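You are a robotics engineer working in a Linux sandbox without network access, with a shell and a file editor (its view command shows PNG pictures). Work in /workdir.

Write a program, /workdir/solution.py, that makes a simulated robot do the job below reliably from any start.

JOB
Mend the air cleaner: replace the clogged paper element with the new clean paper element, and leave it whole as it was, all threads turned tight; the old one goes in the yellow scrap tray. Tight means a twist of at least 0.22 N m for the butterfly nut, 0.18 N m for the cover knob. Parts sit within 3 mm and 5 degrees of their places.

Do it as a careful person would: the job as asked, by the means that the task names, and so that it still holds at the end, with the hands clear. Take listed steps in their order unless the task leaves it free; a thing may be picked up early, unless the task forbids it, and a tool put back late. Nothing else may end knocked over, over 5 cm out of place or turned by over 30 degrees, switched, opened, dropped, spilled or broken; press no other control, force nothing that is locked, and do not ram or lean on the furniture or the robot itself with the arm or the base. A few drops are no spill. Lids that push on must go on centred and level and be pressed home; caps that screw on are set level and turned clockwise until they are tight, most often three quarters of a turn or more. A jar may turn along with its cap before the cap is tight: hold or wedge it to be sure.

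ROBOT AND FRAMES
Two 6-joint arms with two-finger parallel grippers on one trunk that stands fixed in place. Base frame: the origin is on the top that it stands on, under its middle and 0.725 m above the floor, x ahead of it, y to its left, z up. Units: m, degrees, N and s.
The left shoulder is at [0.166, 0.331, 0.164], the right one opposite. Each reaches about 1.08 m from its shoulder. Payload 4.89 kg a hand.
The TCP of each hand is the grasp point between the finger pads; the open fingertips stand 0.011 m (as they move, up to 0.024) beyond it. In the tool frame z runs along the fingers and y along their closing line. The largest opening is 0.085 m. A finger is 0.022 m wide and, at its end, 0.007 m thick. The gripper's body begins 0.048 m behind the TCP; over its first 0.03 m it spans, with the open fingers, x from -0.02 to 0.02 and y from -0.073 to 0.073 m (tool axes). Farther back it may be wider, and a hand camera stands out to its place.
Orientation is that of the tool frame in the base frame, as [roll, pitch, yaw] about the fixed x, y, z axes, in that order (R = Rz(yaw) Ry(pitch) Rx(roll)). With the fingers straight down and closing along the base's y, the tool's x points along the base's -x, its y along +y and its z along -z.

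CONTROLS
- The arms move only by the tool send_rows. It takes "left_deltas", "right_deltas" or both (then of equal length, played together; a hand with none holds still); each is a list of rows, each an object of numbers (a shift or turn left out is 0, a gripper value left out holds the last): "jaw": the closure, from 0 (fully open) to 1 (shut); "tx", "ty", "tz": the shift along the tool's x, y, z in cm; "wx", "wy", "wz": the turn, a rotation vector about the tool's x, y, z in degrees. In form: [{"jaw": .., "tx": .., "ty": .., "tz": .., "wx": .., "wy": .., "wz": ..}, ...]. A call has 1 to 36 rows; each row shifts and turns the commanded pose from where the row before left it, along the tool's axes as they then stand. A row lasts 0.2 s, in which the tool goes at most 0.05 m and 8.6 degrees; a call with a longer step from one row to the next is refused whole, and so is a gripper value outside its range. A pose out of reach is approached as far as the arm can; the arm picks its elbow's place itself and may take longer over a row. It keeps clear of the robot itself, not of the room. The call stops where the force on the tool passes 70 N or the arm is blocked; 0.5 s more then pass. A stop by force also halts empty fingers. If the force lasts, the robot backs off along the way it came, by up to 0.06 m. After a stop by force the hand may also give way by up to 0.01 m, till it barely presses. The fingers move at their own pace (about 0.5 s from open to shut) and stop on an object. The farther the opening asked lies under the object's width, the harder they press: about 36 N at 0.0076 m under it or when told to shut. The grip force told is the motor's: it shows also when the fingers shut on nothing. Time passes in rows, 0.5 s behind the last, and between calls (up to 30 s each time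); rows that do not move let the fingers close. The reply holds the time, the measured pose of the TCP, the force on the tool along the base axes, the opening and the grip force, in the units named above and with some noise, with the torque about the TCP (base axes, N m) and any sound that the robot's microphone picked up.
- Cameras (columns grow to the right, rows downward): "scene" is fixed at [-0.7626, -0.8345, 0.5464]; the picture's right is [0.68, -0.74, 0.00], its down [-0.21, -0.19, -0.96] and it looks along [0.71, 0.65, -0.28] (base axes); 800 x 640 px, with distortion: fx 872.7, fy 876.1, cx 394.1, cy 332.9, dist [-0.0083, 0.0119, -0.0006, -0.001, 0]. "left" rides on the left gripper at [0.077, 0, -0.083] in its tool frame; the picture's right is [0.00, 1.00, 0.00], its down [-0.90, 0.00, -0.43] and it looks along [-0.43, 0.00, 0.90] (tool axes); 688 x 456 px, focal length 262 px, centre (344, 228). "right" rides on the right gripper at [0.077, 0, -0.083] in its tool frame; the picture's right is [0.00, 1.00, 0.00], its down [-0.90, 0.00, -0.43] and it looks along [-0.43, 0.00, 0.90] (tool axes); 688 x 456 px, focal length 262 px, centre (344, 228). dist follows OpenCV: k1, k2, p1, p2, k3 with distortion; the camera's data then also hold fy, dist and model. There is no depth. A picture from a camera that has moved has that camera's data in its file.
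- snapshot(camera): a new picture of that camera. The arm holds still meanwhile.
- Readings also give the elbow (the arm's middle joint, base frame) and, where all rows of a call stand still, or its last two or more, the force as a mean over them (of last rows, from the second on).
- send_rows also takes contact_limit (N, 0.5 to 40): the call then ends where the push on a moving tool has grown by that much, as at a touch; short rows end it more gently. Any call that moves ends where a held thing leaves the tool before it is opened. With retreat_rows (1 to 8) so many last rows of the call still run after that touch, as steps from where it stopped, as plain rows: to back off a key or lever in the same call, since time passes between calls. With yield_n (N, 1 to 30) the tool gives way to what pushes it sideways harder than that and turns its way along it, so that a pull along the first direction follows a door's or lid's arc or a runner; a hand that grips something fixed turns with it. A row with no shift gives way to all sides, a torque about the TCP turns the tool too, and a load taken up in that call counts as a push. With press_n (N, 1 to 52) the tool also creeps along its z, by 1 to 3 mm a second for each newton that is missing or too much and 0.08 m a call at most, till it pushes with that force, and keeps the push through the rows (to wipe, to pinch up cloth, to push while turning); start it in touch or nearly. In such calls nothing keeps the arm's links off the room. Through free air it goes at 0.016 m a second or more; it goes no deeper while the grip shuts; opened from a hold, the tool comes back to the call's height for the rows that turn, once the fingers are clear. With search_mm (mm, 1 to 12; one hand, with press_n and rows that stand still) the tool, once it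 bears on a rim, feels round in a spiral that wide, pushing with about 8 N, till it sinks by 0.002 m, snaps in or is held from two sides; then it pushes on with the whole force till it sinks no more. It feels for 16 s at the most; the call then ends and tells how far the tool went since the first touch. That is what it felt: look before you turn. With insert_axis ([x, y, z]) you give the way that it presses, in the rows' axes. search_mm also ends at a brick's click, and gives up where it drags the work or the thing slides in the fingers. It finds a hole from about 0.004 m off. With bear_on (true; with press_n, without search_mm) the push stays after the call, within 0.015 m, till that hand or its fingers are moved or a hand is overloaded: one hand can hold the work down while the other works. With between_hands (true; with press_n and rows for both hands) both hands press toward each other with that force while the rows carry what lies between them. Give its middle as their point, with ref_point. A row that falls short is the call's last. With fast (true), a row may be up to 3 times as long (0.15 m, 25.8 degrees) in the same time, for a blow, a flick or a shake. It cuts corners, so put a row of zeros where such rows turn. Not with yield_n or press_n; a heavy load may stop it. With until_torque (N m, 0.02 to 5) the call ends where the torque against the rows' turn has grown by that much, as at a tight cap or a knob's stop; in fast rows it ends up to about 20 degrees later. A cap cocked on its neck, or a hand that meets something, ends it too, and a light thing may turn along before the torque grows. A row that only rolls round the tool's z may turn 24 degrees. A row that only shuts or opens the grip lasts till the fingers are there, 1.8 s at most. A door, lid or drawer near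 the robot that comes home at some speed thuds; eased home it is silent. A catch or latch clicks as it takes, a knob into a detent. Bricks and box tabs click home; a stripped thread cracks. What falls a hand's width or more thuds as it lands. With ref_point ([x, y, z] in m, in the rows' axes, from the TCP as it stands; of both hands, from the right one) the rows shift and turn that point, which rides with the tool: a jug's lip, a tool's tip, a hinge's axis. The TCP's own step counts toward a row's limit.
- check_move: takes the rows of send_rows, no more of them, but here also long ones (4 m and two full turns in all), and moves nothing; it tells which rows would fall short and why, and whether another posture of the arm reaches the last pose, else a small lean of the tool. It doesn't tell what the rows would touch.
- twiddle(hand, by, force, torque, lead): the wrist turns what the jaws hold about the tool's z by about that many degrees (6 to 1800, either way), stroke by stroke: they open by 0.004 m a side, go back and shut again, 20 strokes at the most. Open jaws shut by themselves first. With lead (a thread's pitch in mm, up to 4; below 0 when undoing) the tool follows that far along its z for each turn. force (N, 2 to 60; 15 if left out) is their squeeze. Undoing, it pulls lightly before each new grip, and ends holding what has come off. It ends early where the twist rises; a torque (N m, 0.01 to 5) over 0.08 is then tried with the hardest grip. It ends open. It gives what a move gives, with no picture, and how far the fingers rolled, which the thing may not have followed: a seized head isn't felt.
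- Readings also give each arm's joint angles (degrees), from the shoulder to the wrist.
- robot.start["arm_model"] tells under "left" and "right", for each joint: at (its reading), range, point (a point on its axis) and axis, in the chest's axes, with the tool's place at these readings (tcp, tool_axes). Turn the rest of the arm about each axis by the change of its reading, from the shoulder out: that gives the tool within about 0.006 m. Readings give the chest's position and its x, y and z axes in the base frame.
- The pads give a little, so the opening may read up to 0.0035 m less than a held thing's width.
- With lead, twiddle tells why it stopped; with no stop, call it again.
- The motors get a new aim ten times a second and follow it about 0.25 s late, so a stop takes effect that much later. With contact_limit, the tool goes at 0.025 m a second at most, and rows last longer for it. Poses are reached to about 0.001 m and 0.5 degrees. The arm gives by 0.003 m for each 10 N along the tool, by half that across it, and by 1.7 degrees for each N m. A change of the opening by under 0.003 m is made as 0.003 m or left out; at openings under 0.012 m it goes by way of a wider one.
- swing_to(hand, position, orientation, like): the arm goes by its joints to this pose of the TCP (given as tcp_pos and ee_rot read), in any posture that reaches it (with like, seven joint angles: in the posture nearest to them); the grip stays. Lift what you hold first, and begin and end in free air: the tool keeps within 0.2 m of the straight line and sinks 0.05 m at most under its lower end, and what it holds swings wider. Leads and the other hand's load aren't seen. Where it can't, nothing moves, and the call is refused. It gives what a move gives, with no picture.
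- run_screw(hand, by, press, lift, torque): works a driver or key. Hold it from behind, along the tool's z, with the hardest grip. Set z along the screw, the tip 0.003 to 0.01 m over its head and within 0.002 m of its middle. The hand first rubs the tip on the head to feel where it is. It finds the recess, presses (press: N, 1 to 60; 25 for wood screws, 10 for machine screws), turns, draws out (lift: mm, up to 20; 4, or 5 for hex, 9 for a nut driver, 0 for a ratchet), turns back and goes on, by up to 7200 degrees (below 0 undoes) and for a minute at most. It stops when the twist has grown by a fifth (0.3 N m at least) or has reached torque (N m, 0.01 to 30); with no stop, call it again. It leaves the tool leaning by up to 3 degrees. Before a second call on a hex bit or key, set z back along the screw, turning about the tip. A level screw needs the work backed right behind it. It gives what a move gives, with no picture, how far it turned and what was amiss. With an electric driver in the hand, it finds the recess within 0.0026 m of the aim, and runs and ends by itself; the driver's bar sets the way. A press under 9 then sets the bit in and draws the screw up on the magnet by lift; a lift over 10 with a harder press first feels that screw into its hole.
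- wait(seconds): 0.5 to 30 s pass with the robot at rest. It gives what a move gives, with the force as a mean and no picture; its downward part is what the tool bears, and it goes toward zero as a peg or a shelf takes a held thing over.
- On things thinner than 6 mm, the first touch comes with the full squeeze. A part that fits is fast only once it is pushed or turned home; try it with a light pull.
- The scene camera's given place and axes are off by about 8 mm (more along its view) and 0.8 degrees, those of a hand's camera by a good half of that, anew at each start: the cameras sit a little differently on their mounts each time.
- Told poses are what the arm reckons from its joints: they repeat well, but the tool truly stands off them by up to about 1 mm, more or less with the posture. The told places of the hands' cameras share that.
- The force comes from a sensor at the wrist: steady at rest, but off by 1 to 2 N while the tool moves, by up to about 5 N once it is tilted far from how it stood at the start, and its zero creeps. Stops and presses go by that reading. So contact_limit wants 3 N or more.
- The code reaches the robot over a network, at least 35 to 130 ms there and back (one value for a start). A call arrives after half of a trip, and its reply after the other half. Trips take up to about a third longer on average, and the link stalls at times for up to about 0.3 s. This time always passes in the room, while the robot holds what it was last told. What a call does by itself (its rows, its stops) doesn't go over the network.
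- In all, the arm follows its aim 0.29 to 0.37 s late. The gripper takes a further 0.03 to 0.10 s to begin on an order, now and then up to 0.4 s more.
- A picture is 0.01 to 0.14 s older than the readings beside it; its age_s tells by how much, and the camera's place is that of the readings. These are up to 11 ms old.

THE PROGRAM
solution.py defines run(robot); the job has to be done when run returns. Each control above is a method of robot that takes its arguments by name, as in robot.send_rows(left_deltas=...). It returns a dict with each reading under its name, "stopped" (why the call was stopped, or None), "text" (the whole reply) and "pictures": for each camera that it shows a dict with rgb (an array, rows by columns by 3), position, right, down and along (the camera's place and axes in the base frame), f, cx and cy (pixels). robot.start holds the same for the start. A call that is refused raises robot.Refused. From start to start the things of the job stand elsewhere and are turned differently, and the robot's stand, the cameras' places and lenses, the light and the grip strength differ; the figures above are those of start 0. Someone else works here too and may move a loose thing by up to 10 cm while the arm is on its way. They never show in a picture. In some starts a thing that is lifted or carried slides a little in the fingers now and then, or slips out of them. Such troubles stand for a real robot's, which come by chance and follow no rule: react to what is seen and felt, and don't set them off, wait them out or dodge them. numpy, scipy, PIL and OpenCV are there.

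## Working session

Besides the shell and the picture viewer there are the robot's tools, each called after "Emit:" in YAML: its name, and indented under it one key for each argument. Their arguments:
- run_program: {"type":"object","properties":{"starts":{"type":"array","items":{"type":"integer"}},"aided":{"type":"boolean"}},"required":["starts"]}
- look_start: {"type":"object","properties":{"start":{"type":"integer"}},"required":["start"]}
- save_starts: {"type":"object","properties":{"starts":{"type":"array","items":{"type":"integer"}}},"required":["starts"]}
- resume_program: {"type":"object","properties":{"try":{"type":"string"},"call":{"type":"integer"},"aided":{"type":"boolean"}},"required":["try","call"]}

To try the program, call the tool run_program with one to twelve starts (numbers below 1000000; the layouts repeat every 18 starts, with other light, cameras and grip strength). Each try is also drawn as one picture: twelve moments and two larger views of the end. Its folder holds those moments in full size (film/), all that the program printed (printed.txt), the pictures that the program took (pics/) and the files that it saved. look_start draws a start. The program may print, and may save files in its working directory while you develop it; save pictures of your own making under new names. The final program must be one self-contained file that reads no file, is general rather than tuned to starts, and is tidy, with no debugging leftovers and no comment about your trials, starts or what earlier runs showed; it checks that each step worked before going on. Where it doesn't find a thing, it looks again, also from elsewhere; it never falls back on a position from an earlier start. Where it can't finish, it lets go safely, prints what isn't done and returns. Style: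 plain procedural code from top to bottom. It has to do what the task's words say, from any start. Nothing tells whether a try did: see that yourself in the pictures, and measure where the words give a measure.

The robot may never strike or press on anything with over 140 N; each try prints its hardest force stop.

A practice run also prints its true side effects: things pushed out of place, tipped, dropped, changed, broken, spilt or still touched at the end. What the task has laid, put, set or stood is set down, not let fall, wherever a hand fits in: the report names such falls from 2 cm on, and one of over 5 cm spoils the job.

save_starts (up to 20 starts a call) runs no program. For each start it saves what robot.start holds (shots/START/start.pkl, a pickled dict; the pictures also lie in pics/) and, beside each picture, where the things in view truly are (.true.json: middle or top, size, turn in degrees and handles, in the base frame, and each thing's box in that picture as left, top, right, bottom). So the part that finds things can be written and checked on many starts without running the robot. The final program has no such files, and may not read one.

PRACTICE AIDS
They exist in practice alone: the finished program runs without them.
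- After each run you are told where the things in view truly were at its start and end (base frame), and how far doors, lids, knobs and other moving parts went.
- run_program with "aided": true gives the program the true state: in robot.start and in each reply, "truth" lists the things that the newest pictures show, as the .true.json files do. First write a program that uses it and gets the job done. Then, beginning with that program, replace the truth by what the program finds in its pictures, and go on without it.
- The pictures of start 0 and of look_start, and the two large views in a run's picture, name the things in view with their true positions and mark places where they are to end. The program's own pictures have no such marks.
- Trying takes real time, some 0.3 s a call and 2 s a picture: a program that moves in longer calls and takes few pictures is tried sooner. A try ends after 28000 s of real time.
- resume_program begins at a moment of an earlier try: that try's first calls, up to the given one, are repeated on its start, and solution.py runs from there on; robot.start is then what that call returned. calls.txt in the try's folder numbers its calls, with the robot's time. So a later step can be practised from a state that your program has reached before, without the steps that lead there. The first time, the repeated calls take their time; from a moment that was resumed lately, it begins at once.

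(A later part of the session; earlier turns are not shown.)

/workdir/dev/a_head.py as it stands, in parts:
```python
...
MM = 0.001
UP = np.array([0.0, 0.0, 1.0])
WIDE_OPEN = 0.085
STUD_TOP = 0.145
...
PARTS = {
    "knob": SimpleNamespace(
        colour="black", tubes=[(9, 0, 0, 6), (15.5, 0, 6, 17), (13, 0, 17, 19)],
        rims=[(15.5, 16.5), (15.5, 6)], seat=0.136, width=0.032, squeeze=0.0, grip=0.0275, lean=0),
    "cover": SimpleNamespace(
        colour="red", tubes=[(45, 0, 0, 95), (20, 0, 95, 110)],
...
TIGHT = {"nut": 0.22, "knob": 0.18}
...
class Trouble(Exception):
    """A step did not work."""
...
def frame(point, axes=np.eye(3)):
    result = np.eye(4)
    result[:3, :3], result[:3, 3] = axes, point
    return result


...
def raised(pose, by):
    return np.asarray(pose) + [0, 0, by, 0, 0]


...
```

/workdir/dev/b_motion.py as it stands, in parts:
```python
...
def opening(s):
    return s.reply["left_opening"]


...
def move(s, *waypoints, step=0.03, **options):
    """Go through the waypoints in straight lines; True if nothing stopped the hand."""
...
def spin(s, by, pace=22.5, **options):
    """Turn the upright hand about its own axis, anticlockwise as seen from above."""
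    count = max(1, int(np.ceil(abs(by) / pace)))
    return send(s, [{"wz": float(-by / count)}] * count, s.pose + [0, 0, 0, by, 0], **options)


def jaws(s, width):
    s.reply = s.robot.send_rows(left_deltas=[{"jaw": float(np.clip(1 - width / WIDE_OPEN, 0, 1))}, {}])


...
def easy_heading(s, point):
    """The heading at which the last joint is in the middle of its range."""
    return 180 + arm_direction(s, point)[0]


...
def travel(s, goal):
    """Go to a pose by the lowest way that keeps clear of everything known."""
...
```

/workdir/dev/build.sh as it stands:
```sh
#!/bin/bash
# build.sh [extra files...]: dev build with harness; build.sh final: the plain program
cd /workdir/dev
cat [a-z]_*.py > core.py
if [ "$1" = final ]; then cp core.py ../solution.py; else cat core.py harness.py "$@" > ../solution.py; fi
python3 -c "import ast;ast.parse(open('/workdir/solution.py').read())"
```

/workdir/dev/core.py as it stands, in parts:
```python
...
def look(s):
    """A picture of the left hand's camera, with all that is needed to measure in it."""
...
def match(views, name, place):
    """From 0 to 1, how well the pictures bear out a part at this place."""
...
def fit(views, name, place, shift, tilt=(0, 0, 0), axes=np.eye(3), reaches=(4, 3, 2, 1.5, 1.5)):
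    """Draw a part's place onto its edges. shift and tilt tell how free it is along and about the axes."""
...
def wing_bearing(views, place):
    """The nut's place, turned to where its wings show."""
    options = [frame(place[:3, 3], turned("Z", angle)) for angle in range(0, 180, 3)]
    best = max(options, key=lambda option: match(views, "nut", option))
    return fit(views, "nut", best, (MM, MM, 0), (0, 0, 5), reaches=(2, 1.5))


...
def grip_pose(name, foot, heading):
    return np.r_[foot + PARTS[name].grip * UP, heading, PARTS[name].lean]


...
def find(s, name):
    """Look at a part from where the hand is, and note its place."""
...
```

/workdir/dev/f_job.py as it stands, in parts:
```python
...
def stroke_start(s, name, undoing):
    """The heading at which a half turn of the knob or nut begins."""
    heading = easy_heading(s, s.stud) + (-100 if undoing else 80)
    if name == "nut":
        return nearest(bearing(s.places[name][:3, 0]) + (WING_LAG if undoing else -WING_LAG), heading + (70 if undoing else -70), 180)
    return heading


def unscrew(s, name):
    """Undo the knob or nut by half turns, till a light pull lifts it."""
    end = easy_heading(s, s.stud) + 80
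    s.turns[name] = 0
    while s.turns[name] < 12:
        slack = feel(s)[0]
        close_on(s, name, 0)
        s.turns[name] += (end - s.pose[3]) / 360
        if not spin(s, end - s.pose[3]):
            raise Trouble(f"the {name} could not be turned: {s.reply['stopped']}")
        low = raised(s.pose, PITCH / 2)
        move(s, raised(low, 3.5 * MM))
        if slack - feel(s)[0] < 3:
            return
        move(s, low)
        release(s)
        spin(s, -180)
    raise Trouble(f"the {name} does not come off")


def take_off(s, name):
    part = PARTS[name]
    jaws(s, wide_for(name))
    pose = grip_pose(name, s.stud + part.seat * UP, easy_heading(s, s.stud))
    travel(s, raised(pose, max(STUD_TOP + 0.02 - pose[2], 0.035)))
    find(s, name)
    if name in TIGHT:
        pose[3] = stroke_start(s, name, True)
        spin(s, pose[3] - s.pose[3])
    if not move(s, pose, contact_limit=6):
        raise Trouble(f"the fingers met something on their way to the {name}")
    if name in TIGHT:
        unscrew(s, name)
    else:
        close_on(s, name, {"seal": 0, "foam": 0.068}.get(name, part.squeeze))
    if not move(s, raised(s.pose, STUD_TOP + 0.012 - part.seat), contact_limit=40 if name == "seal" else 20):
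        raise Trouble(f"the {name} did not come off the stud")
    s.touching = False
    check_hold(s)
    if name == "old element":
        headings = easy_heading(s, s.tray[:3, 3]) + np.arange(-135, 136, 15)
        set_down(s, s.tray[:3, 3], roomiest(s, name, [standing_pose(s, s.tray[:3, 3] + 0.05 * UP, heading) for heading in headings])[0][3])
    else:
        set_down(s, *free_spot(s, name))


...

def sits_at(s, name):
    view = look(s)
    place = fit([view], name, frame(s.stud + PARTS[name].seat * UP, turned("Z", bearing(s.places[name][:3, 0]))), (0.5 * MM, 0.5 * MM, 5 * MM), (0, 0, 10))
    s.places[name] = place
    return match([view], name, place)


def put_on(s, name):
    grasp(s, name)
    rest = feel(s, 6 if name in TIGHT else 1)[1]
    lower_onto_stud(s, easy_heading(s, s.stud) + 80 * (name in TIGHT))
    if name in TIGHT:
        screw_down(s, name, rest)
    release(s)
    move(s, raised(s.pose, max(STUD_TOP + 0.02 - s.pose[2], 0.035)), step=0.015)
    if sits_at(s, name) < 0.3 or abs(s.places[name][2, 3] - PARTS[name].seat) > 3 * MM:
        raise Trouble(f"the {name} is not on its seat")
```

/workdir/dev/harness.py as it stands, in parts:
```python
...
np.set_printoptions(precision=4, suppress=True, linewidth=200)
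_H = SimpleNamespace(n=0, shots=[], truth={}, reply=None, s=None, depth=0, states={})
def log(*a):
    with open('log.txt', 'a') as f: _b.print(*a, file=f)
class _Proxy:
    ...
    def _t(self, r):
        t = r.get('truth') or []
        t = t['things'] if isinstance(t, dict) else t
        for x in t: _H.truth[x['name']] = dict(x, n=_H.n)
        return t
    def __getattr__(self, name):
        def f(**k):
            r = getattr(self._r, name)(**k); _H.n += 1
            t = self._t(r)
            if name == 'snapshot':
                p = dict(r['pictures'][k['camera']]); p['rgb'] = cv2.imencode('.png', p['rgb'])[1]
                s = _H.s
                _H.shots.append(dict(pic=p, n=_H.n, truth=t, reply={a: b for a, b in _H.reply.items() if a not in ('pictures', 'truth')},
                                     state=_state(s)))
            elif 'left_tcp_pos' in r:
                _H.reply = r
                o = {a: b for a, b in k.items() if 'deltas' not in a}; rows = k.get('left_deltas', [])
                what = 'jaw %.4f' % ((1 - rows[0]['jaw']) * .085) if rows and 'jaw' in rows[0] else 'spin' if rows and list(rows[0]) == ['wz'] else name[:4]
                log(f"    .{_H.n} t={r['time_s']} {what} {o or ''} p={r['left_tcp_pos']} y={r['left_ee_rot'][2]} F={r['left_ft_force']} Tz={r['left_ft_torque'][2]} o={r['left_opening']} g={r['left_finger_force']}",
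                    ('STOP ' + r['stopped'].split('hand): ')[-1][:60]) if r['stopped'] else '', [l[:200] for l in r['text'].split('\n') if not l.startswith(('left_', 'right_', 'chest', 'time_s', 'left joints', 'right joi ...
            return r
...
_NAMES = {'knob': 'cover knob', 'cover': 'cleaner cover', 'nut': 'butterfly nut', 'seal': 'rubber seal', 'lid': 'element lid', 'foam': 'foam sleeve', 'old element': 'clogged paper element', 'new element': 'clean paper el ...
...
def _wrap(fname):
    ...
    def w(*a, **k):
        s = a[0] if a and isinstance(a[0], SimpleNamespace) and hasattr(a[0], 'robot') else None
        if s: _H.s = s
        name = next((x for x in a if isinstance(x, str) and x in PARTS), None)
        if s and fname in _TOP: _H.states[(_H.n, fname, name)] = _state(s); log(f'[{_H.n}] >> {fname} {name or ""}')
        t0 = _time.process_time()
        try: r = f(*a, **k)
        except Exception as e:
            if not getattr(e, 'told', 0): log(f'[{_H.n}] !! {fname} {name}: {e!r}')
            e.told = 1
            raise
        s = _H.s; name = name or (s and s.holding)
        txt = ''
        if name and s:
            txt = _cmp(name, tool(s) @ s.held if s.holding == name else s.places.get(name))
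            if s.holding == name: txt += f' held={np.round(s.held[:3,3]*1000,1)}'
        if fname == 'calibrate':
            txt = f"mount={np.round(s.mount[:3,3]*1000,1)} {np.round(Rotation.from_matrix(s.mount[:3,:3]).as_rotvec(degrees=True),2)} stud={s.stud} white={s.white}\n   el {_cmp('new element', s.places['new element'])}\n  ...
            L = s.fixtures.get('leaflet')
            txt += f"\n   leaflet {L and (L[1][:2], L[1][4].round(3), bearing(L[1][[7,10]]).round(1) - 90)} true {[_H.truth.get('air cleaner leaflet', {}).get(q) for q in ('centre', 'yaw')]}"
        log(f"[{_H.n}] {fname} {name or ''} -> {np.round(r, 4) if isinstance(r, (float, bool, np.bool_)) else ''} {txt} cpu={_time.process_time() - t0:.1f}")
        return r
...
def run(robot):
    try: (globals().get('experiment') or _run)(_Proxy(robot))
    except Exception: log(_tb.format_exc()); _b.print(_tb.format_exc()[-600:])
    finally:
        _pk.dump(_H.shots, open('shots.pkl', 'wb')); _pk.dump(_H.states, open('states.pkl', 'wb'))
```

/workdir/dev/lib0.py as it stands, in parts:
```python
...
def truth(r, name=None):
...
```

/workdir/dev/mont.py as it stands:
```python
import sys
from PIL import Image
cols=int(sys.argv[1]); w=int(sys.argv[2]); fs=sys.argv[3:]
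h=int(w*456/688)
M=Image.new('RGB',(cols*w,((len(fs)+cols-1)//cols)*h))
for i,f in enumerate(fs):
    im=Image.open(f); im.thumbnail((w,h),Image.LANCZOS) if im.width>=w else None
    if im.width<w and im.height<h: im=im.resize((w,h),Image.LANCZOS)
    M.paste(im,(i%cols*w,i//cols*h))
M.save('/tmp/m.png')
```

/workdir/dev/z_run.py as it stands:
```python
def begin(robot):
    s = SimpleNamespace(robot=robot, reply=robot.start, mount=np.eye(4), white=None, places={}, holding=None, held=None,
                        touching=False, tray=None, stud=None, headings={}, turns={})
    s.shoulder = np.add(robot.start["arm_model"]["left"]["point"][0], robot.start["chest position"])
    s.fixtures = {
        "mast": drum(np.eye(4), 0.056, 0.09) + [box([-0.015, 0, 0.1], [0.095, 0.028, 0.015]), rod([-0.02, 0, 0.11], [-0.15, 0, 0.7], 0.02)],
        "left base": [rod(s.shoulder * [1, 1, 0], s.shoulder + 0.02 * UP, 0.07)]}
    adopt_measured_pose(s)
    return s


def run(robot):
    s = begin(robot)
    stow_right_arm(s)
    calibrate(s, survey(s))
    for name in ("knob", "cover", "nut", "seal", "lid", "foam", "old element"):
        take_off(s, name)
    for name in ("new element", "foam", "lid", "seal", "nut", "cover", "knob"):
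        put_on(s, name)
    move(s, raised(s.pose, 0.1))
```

View /workdir/runs/013_start0/film.png

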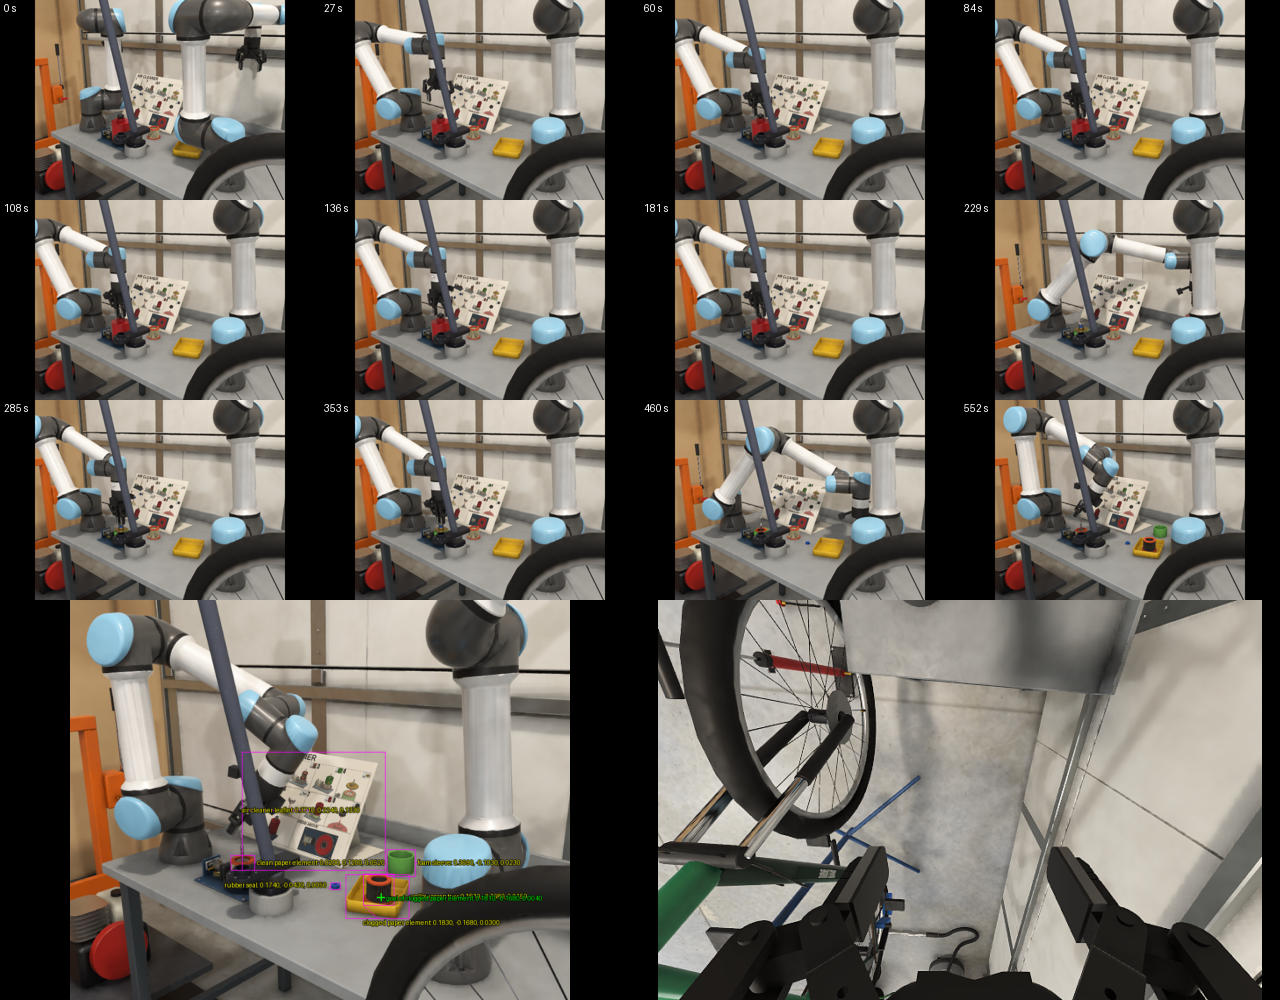

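```bash
cd /workdir; ls runs/013_start0/pics/*_left.png | tail -n +12 | wc -l; python3 dev/mont.py 5 400 $(ls runs/013_start0/pics/*_left.png | tail -n +12 | awk 'NR!=2&&NR!=6&&NR!=10&&NR!=14&&NR!=18&&NR!=22&&NR!=26'); sed -n '/ \.25 /,/ \.42 /p' runs/013_start0/log.txt | cut -c1-170;  sed -n '/ \.146 /,/ \.162 /p' runs/013_start0/log.txt | cut -c1-170
```

```text
32
    .25 t=47.3 spin  p=[0.0202, 0.1194, 0.1985] y=9.6 F=[1.4, 0.1, 0.4] Tz=0.03 o=0.0571 g=0.1  
    .26 t=49.7 send {'contact_limit': 6} p=[0.0205, 0.1191, 0.1637] y=9.7 F=[0.3, 0.8, 0.9] Tz=-0.02 o=0.0571 g=0.1  
    .27 t=50.8 wait {'seconds': 0.5} p=[0.0205, 0.1191, 0.1638] y=9.7 F=[0.3, 0.9, 0.3] Tz=-0.02 o=0.0571 g=0.0  
    .28 t=52.2 jaw 0.0000  p=[0.0202, 0.1201, 0.1637] y=9.8 F=[0.0, 3.7, 2.1] Tz=0.03 o=0.0316 g=35.5  
    .29 t=54.6 spin  p=[0.02, 0.1202, 0.164] y=-170.6 F=[-1.3, 3.9, 1.8] Tz=-0.03 o=0.0316 g=35.5  
    .30 t=55.7 send  p=[0.0199, 0.1202, 0.1641] y=-170.4 F=[1.7, -0.4, -9.0] Tz=0.03 o=0.0316 g=35.5  
    .31 t=56.8 wait {'seconds': 0.5} p=[0.0199, 0.1202, 0.1641] y=-170.5 F=[1.4, 0.3, -9.7] Tz=0.04 o=0.0313 g=36.1  
    .32 t=58.0 send  p=[0.0199, 0.1202, 0.1641] y=-170.5 F=[-1.5, 6.1, 0.5] Tz=0.03 o=0.0313 g=35.8  
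    .33 t=60.2 jaw 0.0570  p=[0.0199, 0.1203, 0.164] y=-170.5 F=[1.2, 0.6, 0.3] Tz=0.0 o=0.0571 g=0.1  
    .34 t=62.6 spin  p=[0.0202, 0.1196, 0.1639] y=9.5 F=[1.1, -0.1, 0.0] Tz=0.02 o=0.0571 g=0.0  
    .35 t=63.7 wait {'seconds': 0.5} p=[0.0202, 0.1197, 0.1639] y=9.7 F=[1.1, 0.0, 0.1] Tz=0.01 o=0.0571 g=0.0  
    .36 t=65.3 jaw 0.0000  p=[0.0202, 0.1201, 0.1641] y=9.7 F=[0.6, 1.7, 1.3] Tz=0.02 o=0.0313 g=36.2  
    .37 t=67.6 spin  p=[0.0201, 0.12, 0.1648] y=-170.3 F=[-1.1, 5.5, 3.9] Tz=-0.01 o=0.0313 g=35.6  
    .38 t=68.8 send  p=[0.0201, 0.12, 0.1648] y=-170.4 F=[1.7, -0.5, -9.4] Tz=0.04 o=0.0313 g=35.7  
    .39 t=69.9 wait {'seconds': 0.5} p=[0.02, 0.1201, 0.1648] y=-170.4 F=[0.8, 0.0, -9.4] Tz=0.01 o=0.0313 g=35.3  
    .40 t=71.1 send  p=[0.02, 0.1201, 0.1648] y=-170.4 F=[0.9, 0.6, 0.2] Tz=0.01 o=0.0313 g=36.3  
    .41 t=72.5 jaw 0.0570  p=[0.02, 0.1201, 0.1648] y=-170.4 F=[0.8, 0.3, 0.1] Tz=0.0 o=0.0571 g=0.1  
    .42 t=74.8 spin  p=[0.0204, 0.1195, 0.1646] y=9.3 F=[1.0, 0.2, 0.5] Tz=0.01 o=0.0571 g=0.0  
    .146 t=243.0 spin  p=[0.02, 0.1195, 0.1669] y=111.0 F=[0.3, 0.9, 0.3] Tz=0.0 o=0.0529 g=0.0  
    .147 t=245.6 send {'contact_limit': 6} p=[0.0202, 0.1195, 0.1264] y=110.9 F=[0.3, 0.6, 0.1] Tz=0.03 o=0.0529 g=0.1  
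    .148 t=246.7 wait {'seconds': 0.5} p=[0.0202, 0.1195, 0.1265] y=110.9 F=[0.0, 0.7, 0.4] Tz=0.02 o=0.0529 g=0.1  
    .149 t=248.5 jaw 0.0000  p=[0.0203, 0.1196, 0.1267] y=111.0 F=[0.9, 1.6, 1.5] Tz=0.03 o=0.016 g=35.9  
    .150 t=250.1 spin  p=[0.0205, 0.1201, 0.1266] y=-170.7 F=[2.5, 4.1, 4.2] Tz=-0.02 o=0.016 g=35.9  
    .151 t=251.2 send  p=[0.0205, 0.1202, 0.1266] y=-170.4 F=[3.9, 0.1, -7.8] Tz=-0.01 o=0.016 g=35.7  
    .152 t=252.4 wait {'seconds': 0.5} p=[0.0205, 0.1202, 0.1266] y=-170.4 F=[4.1, 0.2, -7.9] Tz=-0.02 o=0.016 g=35.4  
    .153 t=253.5 send  p=[0.0206, 0.1202, 0.1266] y=-170.3 F=[3.1, 2.9, 1.0] Tz=-0.02 o=0.016 g=35.9  
    .154 t=255.1 jaw 0.0520  p=[0.0198, 0.1194, 0.1268] y=-170.3 F=[0.1, 0.9, 0.2] Tz=0.0 o=0.052 g=0.1  
    .155 t=257.5 spin  p=[0.0197, 0.1193, 0.1266] y=9.5 F=[0.9, 1.5, 0.3] Tz=0.01 o=0.052 g=0.1  
    .156 t=258.6 wait {'seconds': 0.5} p=[0.0197, 0.1193, 0.1266] y=9.6 F=[0.9, 1.4, 0.4] Tz=0.0 o=0.052 g=0.1  
    .157 t=260.1 jaw 0.0000  p=[0.0196, 0.1199, 0.1265] y=9.6 F=[0.3, 3.6, 0.4] Tz=0.0 o=0.0156 g=35.7  
    .158 t=262.5 spin  p=[0.0204, 0.12, 0.1268] y=-170.6 F=[4.5, 3.7, 0.8] Tz=-0.03 o=0.0156 g=36.1  
    .159 t=263.7 send  p=[0.0204, 0.1199, 0.1268] y=-170.2 F=[5.0, -0.4, -7.9] Tz=-0.03 o=0.0156 g=35.9  
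    .160 t=264.8 wait {'seconds': 0.5} p=[0.0203, 0.1199, 0.1268] y=-170.2 F=[4.7, -0.4, -8.4] Tz=-0.03 o=0.0156 g=36.0  
    .161 t=265.9 send  p=[0.0203, 0.1199, 0.1268] y=-170.2 F=[4.2, 2.4, 0.2] Tz=-0.02 o=0.0156 g=35.9  
    .162 t=267.3 jaw 0.0520  p=[0.0196, 0.1193, 0.1266] y=-170.4 F=[1.0, 1.2, 0.0] Tz=0.0 o=0.052 g=0.0  
```

View /tmp/m.png

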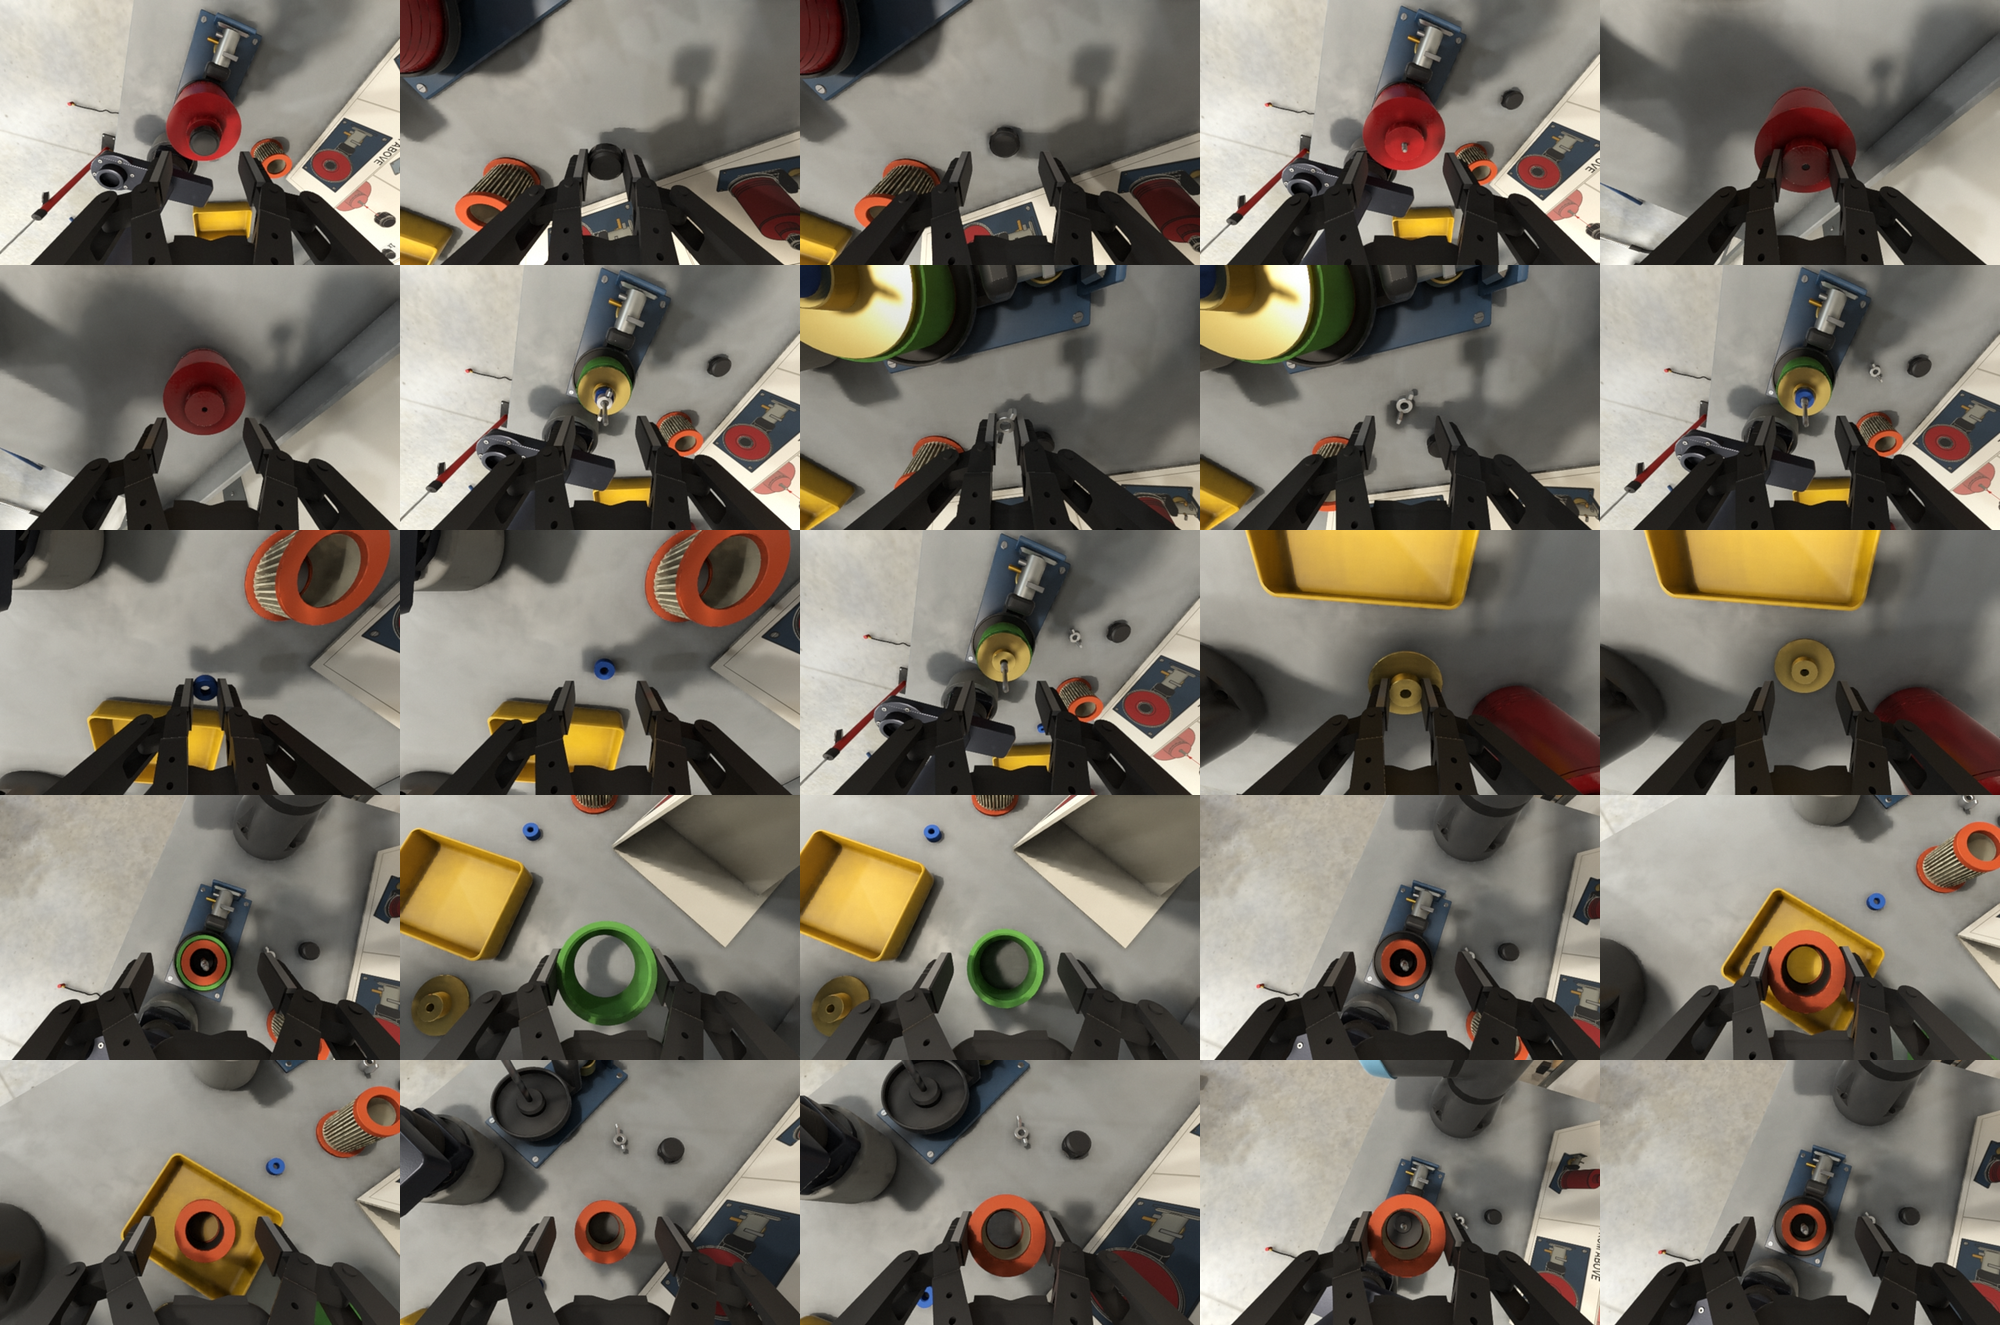

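```bash
cd /workdir/dev; python3 - <<'E'
p='f_job.py'; t=open(p).read()
old=t[t.index('def sits_at'):t.index('def put_on')]
t=t.replace(old,'')
t=t.replace('''def unscrew(''','''def sits_at(s, name):
    """Look at the stud from above and note where the part sits on it; gives its height over its seat."""
    travel(s, np.r_[s.stud + 0.195 * UP, easy_heading(s, s.stud), 0])
    view, seat = look(s), PARTS[name].seat
    options = [frame(s.stud + z * UP) for z in np.arange(seat, STUD_TOP + 2 * MM, 2 * MM)]
    if name == "nut":
        options = [wing_bearing([view], option) for option in options[:5]]
    options = [fit([view], name, option, (0.5 * MM, 0.5 * MM, 2 * MM), reaches=(2, 1.5)) for option in options]
    s.places[name] = max(options, key=lambda option: match([view], name, option))
    if match([view], name, s.places[name]) < 0.3:
        raise Trouble(f"the {name} does not show on the stud")
    return s.places[name][2, 3] - seat


def unscrew(''',1)
t=t.replace('''    pose = grip_pose(name, s.stud + part.seat * UP, easy_heading(s, s.stud))
    travel(s, raised(pose, max(STUD_TOP + 0.02 - pose[2], 0.035)))
    find(s, name)
    if name in TIGHT:
        pose[3] = stroke_start(s, name, True)
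        spin(s, pose[3] - s.pose[3])
''','''    over = sits_at(s, name)
    over -= s.seen.setdefault(name, over)
    pose = grip_pose(name, s.stud + (part.seat + over * (over > 3 * MM)) * UP, easy_heading(s, s.stud))
    if name in TIGHT:
        pose[3] = stroke_start(s, name, True)
    travel(s, raised(pose, max(STUD_TOP + 0.02 - pose[2], 0.035)))
''')
t=t.replace('''    if sits_at(s, name) < 0.3 or abs(s.places[name][2, 3] - PARTS[name].seat) > 3 * MM:
''','''    if abs(sits_at(s, name) - s.seen[name.replace("new", "old")]) > 3.5 * MM:
''')
open(p,'w').write(t)
p='z_run.py'; t=open(p).read()
t=t.replace('headings={}','seen={}')
t=t.replace('''        take_off(s, name)
''','''        try:
            take_off(s, name)
        except Trouble:
            if opening(s) > 0.005:
                raise
            s.holding, s.touching = None, False
            look(s)
            jaws(s, WIDE_OPEN)
            move(s, raised(s.pose, 0.1))
            look(s)
            take_off(s, name)
''')
open(p,'w').write(t)
p='harness.py'; t=open(p).read()
t=t.replace('''        for x in t: _H.truth[x['name']] = dict(x, n=_H.n)
''','''        for x in t:
            o = _H.truth.get(x['name']); key = 'centre' if 'centre' in x else 'top'
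            if o and key in x and np.linalg.norm(np.subtract(o[key], x[key])) > 0.0025 and x['name'] != _NAMES.get(_H.part):
                log(f"[{_H.n}] MOVED {x['name']} {o[key]} yaw {o['yaw']} (call {o['n']}) -> {x[key]} yaw {x['yaw']} tilt {x.get('tilt')}")
            _H.truth[x['name']] = dict(x, n=_H.n)
''').replace('states={})','states={}, part=None)',1).replace("if s and fname in _TOP: _H.states","if s and fname in _TOP: _H.part = name; _H.states").replace("'stops so'))","'stops so', 'head pan'))")
open(p,'w').write(t)
E
./build.sh
```

```text
(no output)
```

Emit:
run_program:
  starts: [0,1,2,3,4,5,7,13]
  aided: true

```text
start 0: the program ran to its end; ended at 909 s after 537 calls; force stops 0; side effects: air wing is still touched; picture: runs/014_start0/film.png
truly, at the start (base frame, m): clean paper element middle [0.191, 0.065, 0.026], turned 109.0 degrees; cleaner cover middle [0.02, 0.12, 0.081], turned -90.0 degrees; cover knob middle [0.02, 0.12, 0.146], turned -90.0 degrees; air scrap top [0.181, -0.168, 0.004], turned 24.0 degrees
truly, at the end (base frame, m): clean paper element middle [0.02, 0.12, 0.052], turned 87.0 degrees; foam sleeve middle [0.02, 0.12, 0.053], turned -73.0 degrees; element lid middle [0.02, 0.12, 0.084], turned -86.0 degrees; rubber seal middle [0.02, 0.12, 0.095], turned -89.0 degrees; cleaner cover middle [0.416, -0.284, 0.055], turned -72.0 degrees; butterfly nut middle [0.02, 0.12, 0.108], turned -26.0 degrees; clogged paper element middle [0.183, -0.168, 0.03], turned -49.0 degrees; air scrap top [0.181, -0.168, 0.004], turned 24.0 degrees; yellow scrap tray middle [0.181, -0.168, 0.015], turned 24.0 degrees; air cleaner leaflet middle [0.371, 0.224, 0.133], turned -91.0 degrees
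nc(a, 'round', decimals=decimals, out=out)
    return _wrapit(obj, method, *args, **kwds)
    result = getattr(arr, method)(*args, **kwds)
numpy._core._exceptions._UFuncOutputCastingError: Cannot cast ufunc 'multiply' output from dtype('float64') to dtype('bool') with casting rule 'same_kind'

start 1: the program ran to its end; ended at 489 s after 296 calls; force stops 0; side effects: air foam is still touched; picture: runs/014_start1/film.png
truly, at the start (base frame, m): clean paper element middle [0.185, 0.173, 0.026], turned 133.0 degrees; cleaner cover middle [0.02, 0.12, 0.081], turned -90.0 degrees; cover knob middle [0.02, 0.12, 0.146], turned -90.0 degrees; yellow scrap tray middle [0.17, -0.27, 0.015], turned -90.0 degrees; air cleaner leaflet middle [0.399, 0.197, 0.133], turned -100.0 degrees
truly, at the end (base frame, m): clean paper element middle [0.185, 0.173, 0.026], turned 133.0 degrees; foam sleeve middle [0.019, 0.121, 0.18], turned -90.0 degrees; element lid middle [0.264, -0.12, 0.007], turned -72.0 degrees; rubber seal middle [0.116, -0.12, 0.005], turned -148.0 degrees; cleaner cover middle [0.399, -0.225, 0.055], turned -71.0 degrees; butterfly nut middle [0.19, -0.074, 0.009], turned -83.0 degrees; cover knob middle [0.19, 0.029, 0.01], turned -159.0 degrees; clogged paper element middle [0.019, 0.12, 0.052], turned -90.0 degrees; air cleaner leaflet middle [0.399, 0.197, 0.133], turned -100.0 degrees
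n.py", line 1057, in run
    try: (globals().get('experiment') or _run)(_Proxy(robot))
         ~~~~~~~~~~~~~~~~~~~~~~~~~~~~~~~~~~~~~^^^^^^^^^^^^^^^
  File "solution.py", line 967, in run
    take_off(s, name)
    ~~~~~~~~^^^^^^^^^
  File "solution.py", line 1036, in w
    try: r = f(*a, **k)
             ~^^^^^^^^^
  File "solution.py", line 892, in take_off
    set_down(s, *free_spot(s, name))
                 ~~~~~~~~~^^^^^^^^^
  File "solution.py", line 745, in free_spot
    raise Trouble(f"there is no room to put the {name} down")
<run_path>.Trouble: there is no room to put the foam down

start 2: the program ran to its end; ended at 493 s after 298 calls; force stops 0; side effects: air foam is still touched; picture: runs/014_start2/film.png
truly, at the start (base frame, m): clean paper element middle [0.118, -0.015, 0.026], turned 137.0 degrees; cleaner cover middle [0.07, 0.12, 0.081], turned -90.0 degrees; cover knob middle [0.07, 0.12, 0.146], turned -90.0 degrees; air scrap top [0.22, -0.27, 0.004], turned -90.0 degrees; air cleaner leaflet middle [0.426, 0.208, 0.133], turned -88.0 degrees
truly, at the end (base frame, m): clean paper element middle [0.118, -0.015, 0.026], turned 137.0 degrees; foam sleeve middle [0.361, -0.317, 0.22], turned -29.0 degrees; rubber seal middle [0.236, 0.031, 0.005], turned -76.0 degrees; cleaner cover middle [0.416, -0.181, 0.055], turned -77.0 degrees; butterfly nut middle [0.25, -0.06, 0.009], turned -76.0 degrees; clogged paper element middle [0.07, 0.121, 0.052], turned -90.0 degrees; yellow scrap tray middle [0.22, -0.27, 0.015], turned -90.0 degrees
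n w
    try: r = f(*a, **k)
             ~^^^^^^^^^
  File "solution.py", line 892, in take_off
    set_down(s, *free_spot(s, name))
    ~~~~~~~~^^^^^^^^^^^^^^^^^^^^^^^^
  File "solution.py", line 1036, in w
    try: r = f(*a, **k)
             ~^^^^^^^^^
  File "solution.py", line 812, in set_down
    travel(s, raised(standing_pose(s, foot, heading), 0.035))
    ~~~~~~^^^^^^^^^^^^^^^^^^^^^^^^^^^^^^^^^^^^^^^^^^^^^^^^^^^
  File "solution.py", line 315, in travel
    raise Trouble(f"the hand was stopped on its way: {s.reply['stopped']}")
<run_path>.Trouble: the hand was stopped on its way: None

start 3: the program ran to its end; ended at 401 s after 251 calls; force stops 0; side effects: air wing is still touched; picture: runs/014_start3/film.png
truly, at the start (base frame, m): clean paper element middle [0.274, -0.058, 0.026], turned -104.0 degrees; cleaner cover middle [0.02, 0.12, 0.081], turned -90.0 degrees; cover knob middle [0.02, 0.12, 0.146], turned -90.0 degrees; air cleaner leaflet middle [0.358, 0.281, 0.133], turned -101.0 degrees
truly, at the end (base frame, m): clean paper element middle [0.274, -0.058, 0.026], turned -104.0 degrees; foam sleeve middle [0.02, 0.12, 0.053], turned -90.0 degrees; element lid middle [0.02, 0.12, 0.085], turned -90.0 degrees; rubber seal middle [0.02, 0.12, 0.095], turned -90.0 degrees; cleaner cover middle [0.399, -0.225, 0.055], turned -71.0 degrees; butterfly nut middle [0.02, 0.12, 0.17], turned -13.0 degrees; air cleaner leaflet middle [0.358, 0.281, 0.133], turned -101.0 degrees
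t('experiment') or _run)(_Proxy(robot))
         ~~~~~~~~~~~~~~~~~~~~~~~~~~~~~~~~~~~~~^^^^^^^^^^^^^^^
  File "solution.py", line 967, in run
    take_off(s, name)
    ~~~~~~~~^^^^^^^^^
  File "solution.py", line 1036, in w
    try: r = f(*a, **k)
             ~^^^^^^^^^
  File "solution.py", line 887, in take_off
    check_hold(s)
    ~~~~~~~~~~^^^
  File "solution.py", line 1036, in w
    try: r = f(*a, **k)
             ~^^^^^^^^^
  File "solution.py", line 755, in check_hold
    raise Trouble(f"the {name} is no longer in the fingers")
<run_path>.Trouble: the nut is no longer in the fingers

start 4: the program ran to its end; ended at 409 s after 254 calls; force stops 0; side effects: air wing is still touched; picture: runs/014_start4/film.png
truly, at the start (base frame, m): clean paper element middle [0.139, 0.001, 0.026], turned 58.0 degrees; cleaner cover middle [0.02, 0.12, 0.081], turned -90.0 degrees; cover knob middle [0.02, 0.12, 0.146], turned -90.0 degrees; air cleaner leaflet middle [0.38, 0.252, 0.133], turned -101.0 degrees
truly, at the end (base frame, m): clean paper element middle [0.139, 0.001, 0.026], turned 58.0 degrees; foam sleeve middle [0.02, 0.12, 0.053], turned -90.0 degrees; element lid middle [0.02, 0.12, 0.085], turned -90.0 degrees; rubber seal middle [0.02, 0.12, 0.096], turned -90.0 degrees; cleaner cover middle [0.415, -0.299, 0.055], turned -73.0 degrees; butterfly nut middle [0.266, -0.284, 0.045], turned -116.0 degrees; cover knob middle [0.174, 0.136, 0.01], turned -149.0 degrees; clogged paper element middle [0.02, 0.12, 0.052], turned -90.0 degrees; air scrap top [0.196, -0.179, 0.004], turned -146.0 degrees; yellow scrap tray middle [0.196, -0.179, 0.015], turned -146.0 degrees
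", line 1036, in w
    try: r = f(*a, **k)
             ~^^^^^^^^^
  File "solution.py", line 892, in take_off
    set_down(s, *free_spot(s, name))
    ~~~~~~~~^^^^^^^^^^^^^^^^^^^^^^^^
  File "solution.py", line 1036, in w
    try: r = f(*a, **k)
             ~^^^^^^^^^
  File "solution.py", line 813, in set_down
    check_hold(s)
    ~~~~~~~~~~^^^
  File "solution.py", line 1036, in w
    try: r = f(*a, **k)
             ~^^^^^^^^^
  File "solution.py", line 755, in check_hold
    raise Trouble(f"the {name} is no longer in the fingers")
<run_path>.Trouble: the nut is no longer in the fingers

start 5: the program ran to its end; ended at 419 s after 253 calls; force stops 0; side effects: air wing is still touched; picture: runs/014_start5/film.png
truly, at the start (base frame, m): clean paper element middle [0.152, 0.108, 0.026], turned 61.0 degrees; cleaner cover middle [0.02, 0.12, 0.081], turned -90.0 degrees; cover knob middle [0.02, 0.12, 0.146], turned -90.0 degrees
truly, at the end (base frame, m): foam sleeve middle [0.02, 0.12, 0.053], turned -90.0 degrees; element lid middle [0.02, 0.12, 0.085], turned -90.0 degrees; rubber seal middle [0.02, 0.12, 0.096], turned -90.0 degrees; cleaner cover middle [0.415, -0.315, 0.055], turned -74.0 degrees; butterfly nut middle [0.099, -0.134, 0.046], turned -154.0 degrees; cover knob middle [0.19, -0.015, 0.01], turned -156.0 degrees; clogged paper element middle [0.02, 0.12, 0.052], turned -90.0 degrees; air scrap top [0.232, -0.165, 0.004], turned -92.0 degrees; yellow scrap tray middle [0.232, -0.165, 0.015], turned -92.0 degrees
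", line 1036, in w
    try: r = f(*a, **k)
             ~^^^^^^^^^
  File "solution.py", line 892, in take_off
    set_down(s, *free_spot(s, name))
    ~~~~~~~~^^^^^^^^^^^^^^^^^^^^^^^^
  File "solution.py", line 1036, in w
    try: r = f(*a, **k)
             ~^^^^^^^^^
  File "solution.py", line 813, in set_down
    check_hold(s)
    ~~~~~~~~~~^^^
  File "solution.py", line 1036, in w
    try: r = f(*a, **k)
             ~^^^^^^^^^
  File "solution.py", line 755, in check_hold
    raise Trouble(f"the {name} is no longer in the fingers")
<run_path>.Trouble: the nut is no longer in the fingers

start 7: the program ran to its end; ended at 578 s after 321 calls; force stops 0; side effects: none; picture: runs/014_start7/film.png
truly, at the start (base frame, m): clean paper element middle [0.102, -0.09, 0.026], turned 180.0 degrees; cleaner cover middle [0.02, 0.12, 0.081], turned -90.0 degrees; cover knob middle [0.02, 0.12, 0.146], turned -90.0 degrees; air scrap top [0.17, -0.27, 0.004], turned -90.0 degrees; air cleaner leaflet middle [0.238, 0.238, 0.133], turned -93.0 degrees
truly, at the end (base frame, m): clean paper element middle [0.126, -0.024, 0.026], turned 180.0 degrees; foam sleeve middle [0.249, -0.104, 0.023], turned -51.0 degrees; cleaner cover middle [0.415, -0.298, 0.055], turned -73.0 degrees; cover knob middle [0.34, -0.148, 0.01], turned -159.0 degrees; clogged paper element middle [0.173, -0.273, 0.03], turned 20.0 degrees; yellow scrap tray middle [0.17, -0.27, 0.015], turned -90.0 degrees; air cleaner leaflet middle [0.234, 0.241, 0.133], turned -94.0 degrees
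put_on(s, name)
    ~~~~~~^^^^^^^^^
  File "solution.py", line 1036, in w
    try: r = f(*a, **k)
             ~^^^^^^^^^
  File "solution.py", line 939, in put_on
    grasp(s, name)
    ~~~~~^^^^^^^^^
  File "solution.py", line 1036, in w
    try: r = f(*a, **k)
             ~^^^^^^^^^
  File "solution.py", line 799, in grasp
    find(s, name)
    ~~~~^^^^^^^^^
  File "solution.py", line 1036, in w
    try: r = f(*a, **k)
             ~^^^^^^^^^
  File "solution.py", line 783, in find
    raise Trouble(f"the {name} is not where it was")
<run_path>.Trouble: the new element is not where it was

start 13: the program ran to its end; ended at 576 s after 345 calls; force stops 0; side effects: none; picture: runs/014_start13/film.png
truly, at the start (base frame, m): clean paper element middle [0.122, 0.213, 0.026], turned 164.0 degrees; cleaner cover middle [0.02, 0.17, 0.081], turned -90.0 degrees; cover knob middle [0.02, 0.17, 0.146], turned -90.0 degrees; air scrap top [0.17, -0.22, 0.004], turned -90.0 degrees
truly, at the end (base frame, m): clean paper element middle [0.02, 0.17, 0.052], turned 103.0 degrees; foam sleeve middle [0.145, -0.09, 0.023], turned -107.0 degrees; element lid middle [0.219, 0.166, 0.007], turned -79.0 degrees; rubber seal middle [0.264, -0.074, 0.005], turned -75.0 degrees; cleaner cover middle [0.4, -0.196, 0.055], turned -74.0 degrees; butterfly nut middle [0.19, -0.03, 0.009], turned -80.0 degrees; cover knob middle [0.175, 0.09, 0.01], turned 175.0 degrees; clogged paper element middle [0.172, -0.22, 0.03], turned -40.0 degrees; yellow scrap tray middle [0.17, -0.22, 0.015], turned -90.0 degrees; air cleaner leaflet middle [0.399, 0.225, 0.133], turned -103.0 degrees

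    ~~~~~~^^^^^^^^^
  File "solution.py", line 1036, in w
    try: r = f(*a, **k)
             ~^^^^^^^^^
  File "solution.py", line 939, in put_on
    grasp(s, name)
    ~~~~~^^^^^^^^^
  File "solution.py", line 1036, in w
    try: r = f(*a, **k)
             ~^^^^^^^^^
  File "solution.py", line 807, in grasp
    check_hold(s)
    ~~~~~~~~~~^^^
  File "solution.py", line 1036, in w
    try: r = f(*a, **k)
             ~^^^^^^^^^
  File "solution.py", line 755, in check_hold
    raise Trouble(f"the {name} is no longer in the fingers")
<run_path>.Trouble: the foam is no longer in the fingers
```

```bash
cd /workdir; sed -i 's/_b.print(_tb.format_exc()\[-600:\])/_b.print(_tb.format_exc().strip().split("\\n")[-1][:100])/; s/np.round(r, 4) if isinstance(r, (float, bool, np.bool_))/round(float(r), 4) if isinstance(r, (float, bool, np.bool_))/' dev/harness.py; grep MOVED runs/014_*/log.txt | cut -c1-200; grep -h "\['" runs/014_*/log.txt | sed 's/.*g=[0-9.]* //' | cut -c1-150 | sort | uniq -c | sort -rn | head -20; echo; grep -h 'sits_at' runs/014_*/log.txt | awk '{print $3,$4,$5,$6}' | sed 's/c=.*//' | sort | awk '{k=$1; v=$NF; a[k]=a[k]" "v} END{for(k in a)print k,a[k]}'; grep -h 'check_hold' runs/014_*/log.txt | grep -- '->' | awk '{print $3,$4,$5,$6}' | sed 's/c=.*//' | sort | awk '{k=$1; v=$NF; a[k]=a[k]" "substr(v,1,4)} END{for(k in a)print k,a[k]}'; grep -B7 '!!' runs/014_start13/log.txt | tail -8 | cut -c1-200
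```

```text
runs/014_start7/log.txt:[320] MOVED air cleaner leaflet [0.238, 0.238, 0.133] yaw -93.0 (call 311) -> [0.234, 0.241, 0.133] yaw -94.0 tilt 0
      1 STOP the force on the tool changed by as much as was asked; the c ['the left forearm leant on something, up to 8 N']
      1 STOP it sank and bears again, or is held from two sides; the comm ['the left tool went since the first touch: [0.0007, -0.0006, -0.0013]']
      1 STOP it sank and bears again, or is held from two sides; the comm ['the left tool went since the first touch: [0.0006, 0.0007, -0.0055]']
      1  ['left hand out of reach, approached as far as the arm can: row 22 (row 22: joint 3 at its end (1 is at the shoulder); short by 0.016 m and 2.0 degre
      1     raise Trouble(f"the hand was stopped on its way: {s.reply['stopped']}")

nut  -0.0 -0.0001 -0.0002 -0.0003 -0.0003 0.0001 0.0004 0.0017
new  0.0012 0.0017
lid  -0.0003 -0.0004 0.0001 0.0007 0.0009 0.001
old  0.0007 0.001 0.0016
knob  -0.0001 -0.0003 -0.0003 -0.0004 0.0002 0.0006 0.0006 0.0008
seal  -0.0002 -0.0003 -0.0005 -0.0006 0.0 0.0002
foam  0.0001 0.0009 0.0009 0.0009 0.0015 0.0017
cover  -0.0 0.0 0.0001 0.0001 0.0005 0.0005 0.0009 0.0014
nut  0.32 0.32 0.33 0.34 0.35 0.35 0.35 0.35 0.36 0.37 0.37 0.41 0.43 0.46
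new  0.82 0.86 0.88 0.90
lid  0.45 0.52 0.59 0.61 0.62 0.66 0.67 0.69 0.70 0.72 0.76 0.79
old  0.77 0.79 0.82 0.84 0.86 0.89
knob  0.47 0.48 0.55 0.56 0.56 0.56 0.57 0.57 0.58 0.59 0.61 0.63 0.67 0.67 0.69 0.69
seal  0.50 0.54 0.54 0.55 0.56 0.59 0.59 0.60 0.63 0.65 0.66 0.67
foam  0.73 0.75 0.77 0.78 0.79 0.80 0.81 0.81 0.82 0.84
cover  0.67 0.67 0.72 0.72 0.73 0.74 0.74 0.74 0.74 0.75 0.75 0.76 0.78 0.78 0.81 0.84
    .338 t=565.7 jaw 0.0850  p=[0.02, 0.1697, 0.1952] y=114.0 F=[0.4, -0.4, 1.2] Tz=0.01 o=0.085 g=0.1  
    .339 t=569.8 send  p=[0.1456, -0.0905, 0.0736] y=85.1 F=[0.5, 1.3, 3.3] Tz=0.05 o=0.085 g=0.1  
[340] find foam -> 0.8383 c=[ 0.1452 -0.0902  0.023 ] tilt=0.0 yaw=-29 err=[ 0.2 -0.2  0. ] true tilt=0 yaw=-108.0 age=0 cpu=0.0
    .341 t=571.1 send  p=[0.1456, -0.0905, 0.0738] y=85.1 F=[0.3, 1.2, 3.4] Tz=0.03 o=0.085 g=0.1  
    .342 t=573.4 send {'contact_limit': 6} p=[0.1448, -0.0901, 0.0386] y=85.1 F=[0.5, 0.9, 3.4] Tz=0.04 o=0.085 g=0.0  
    .343 t=574.8 jaw 0.0695  p=[0.1449, -0.0901, 0.0386] y=84.8 F=[0.7, 1.0, 3.3] Tz=0.06 o=0.0698 g=0.0  
    .344 t=576.1 send  p=[0.1452, -0.0902, 0.0592] y=84.8 F=[0.1, 0.9, 1.8] Tz=0.0 o=0.0698 g=0.1  
[345] !! check_hold None: Trouble('the foam is no longer in the fingers')
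```

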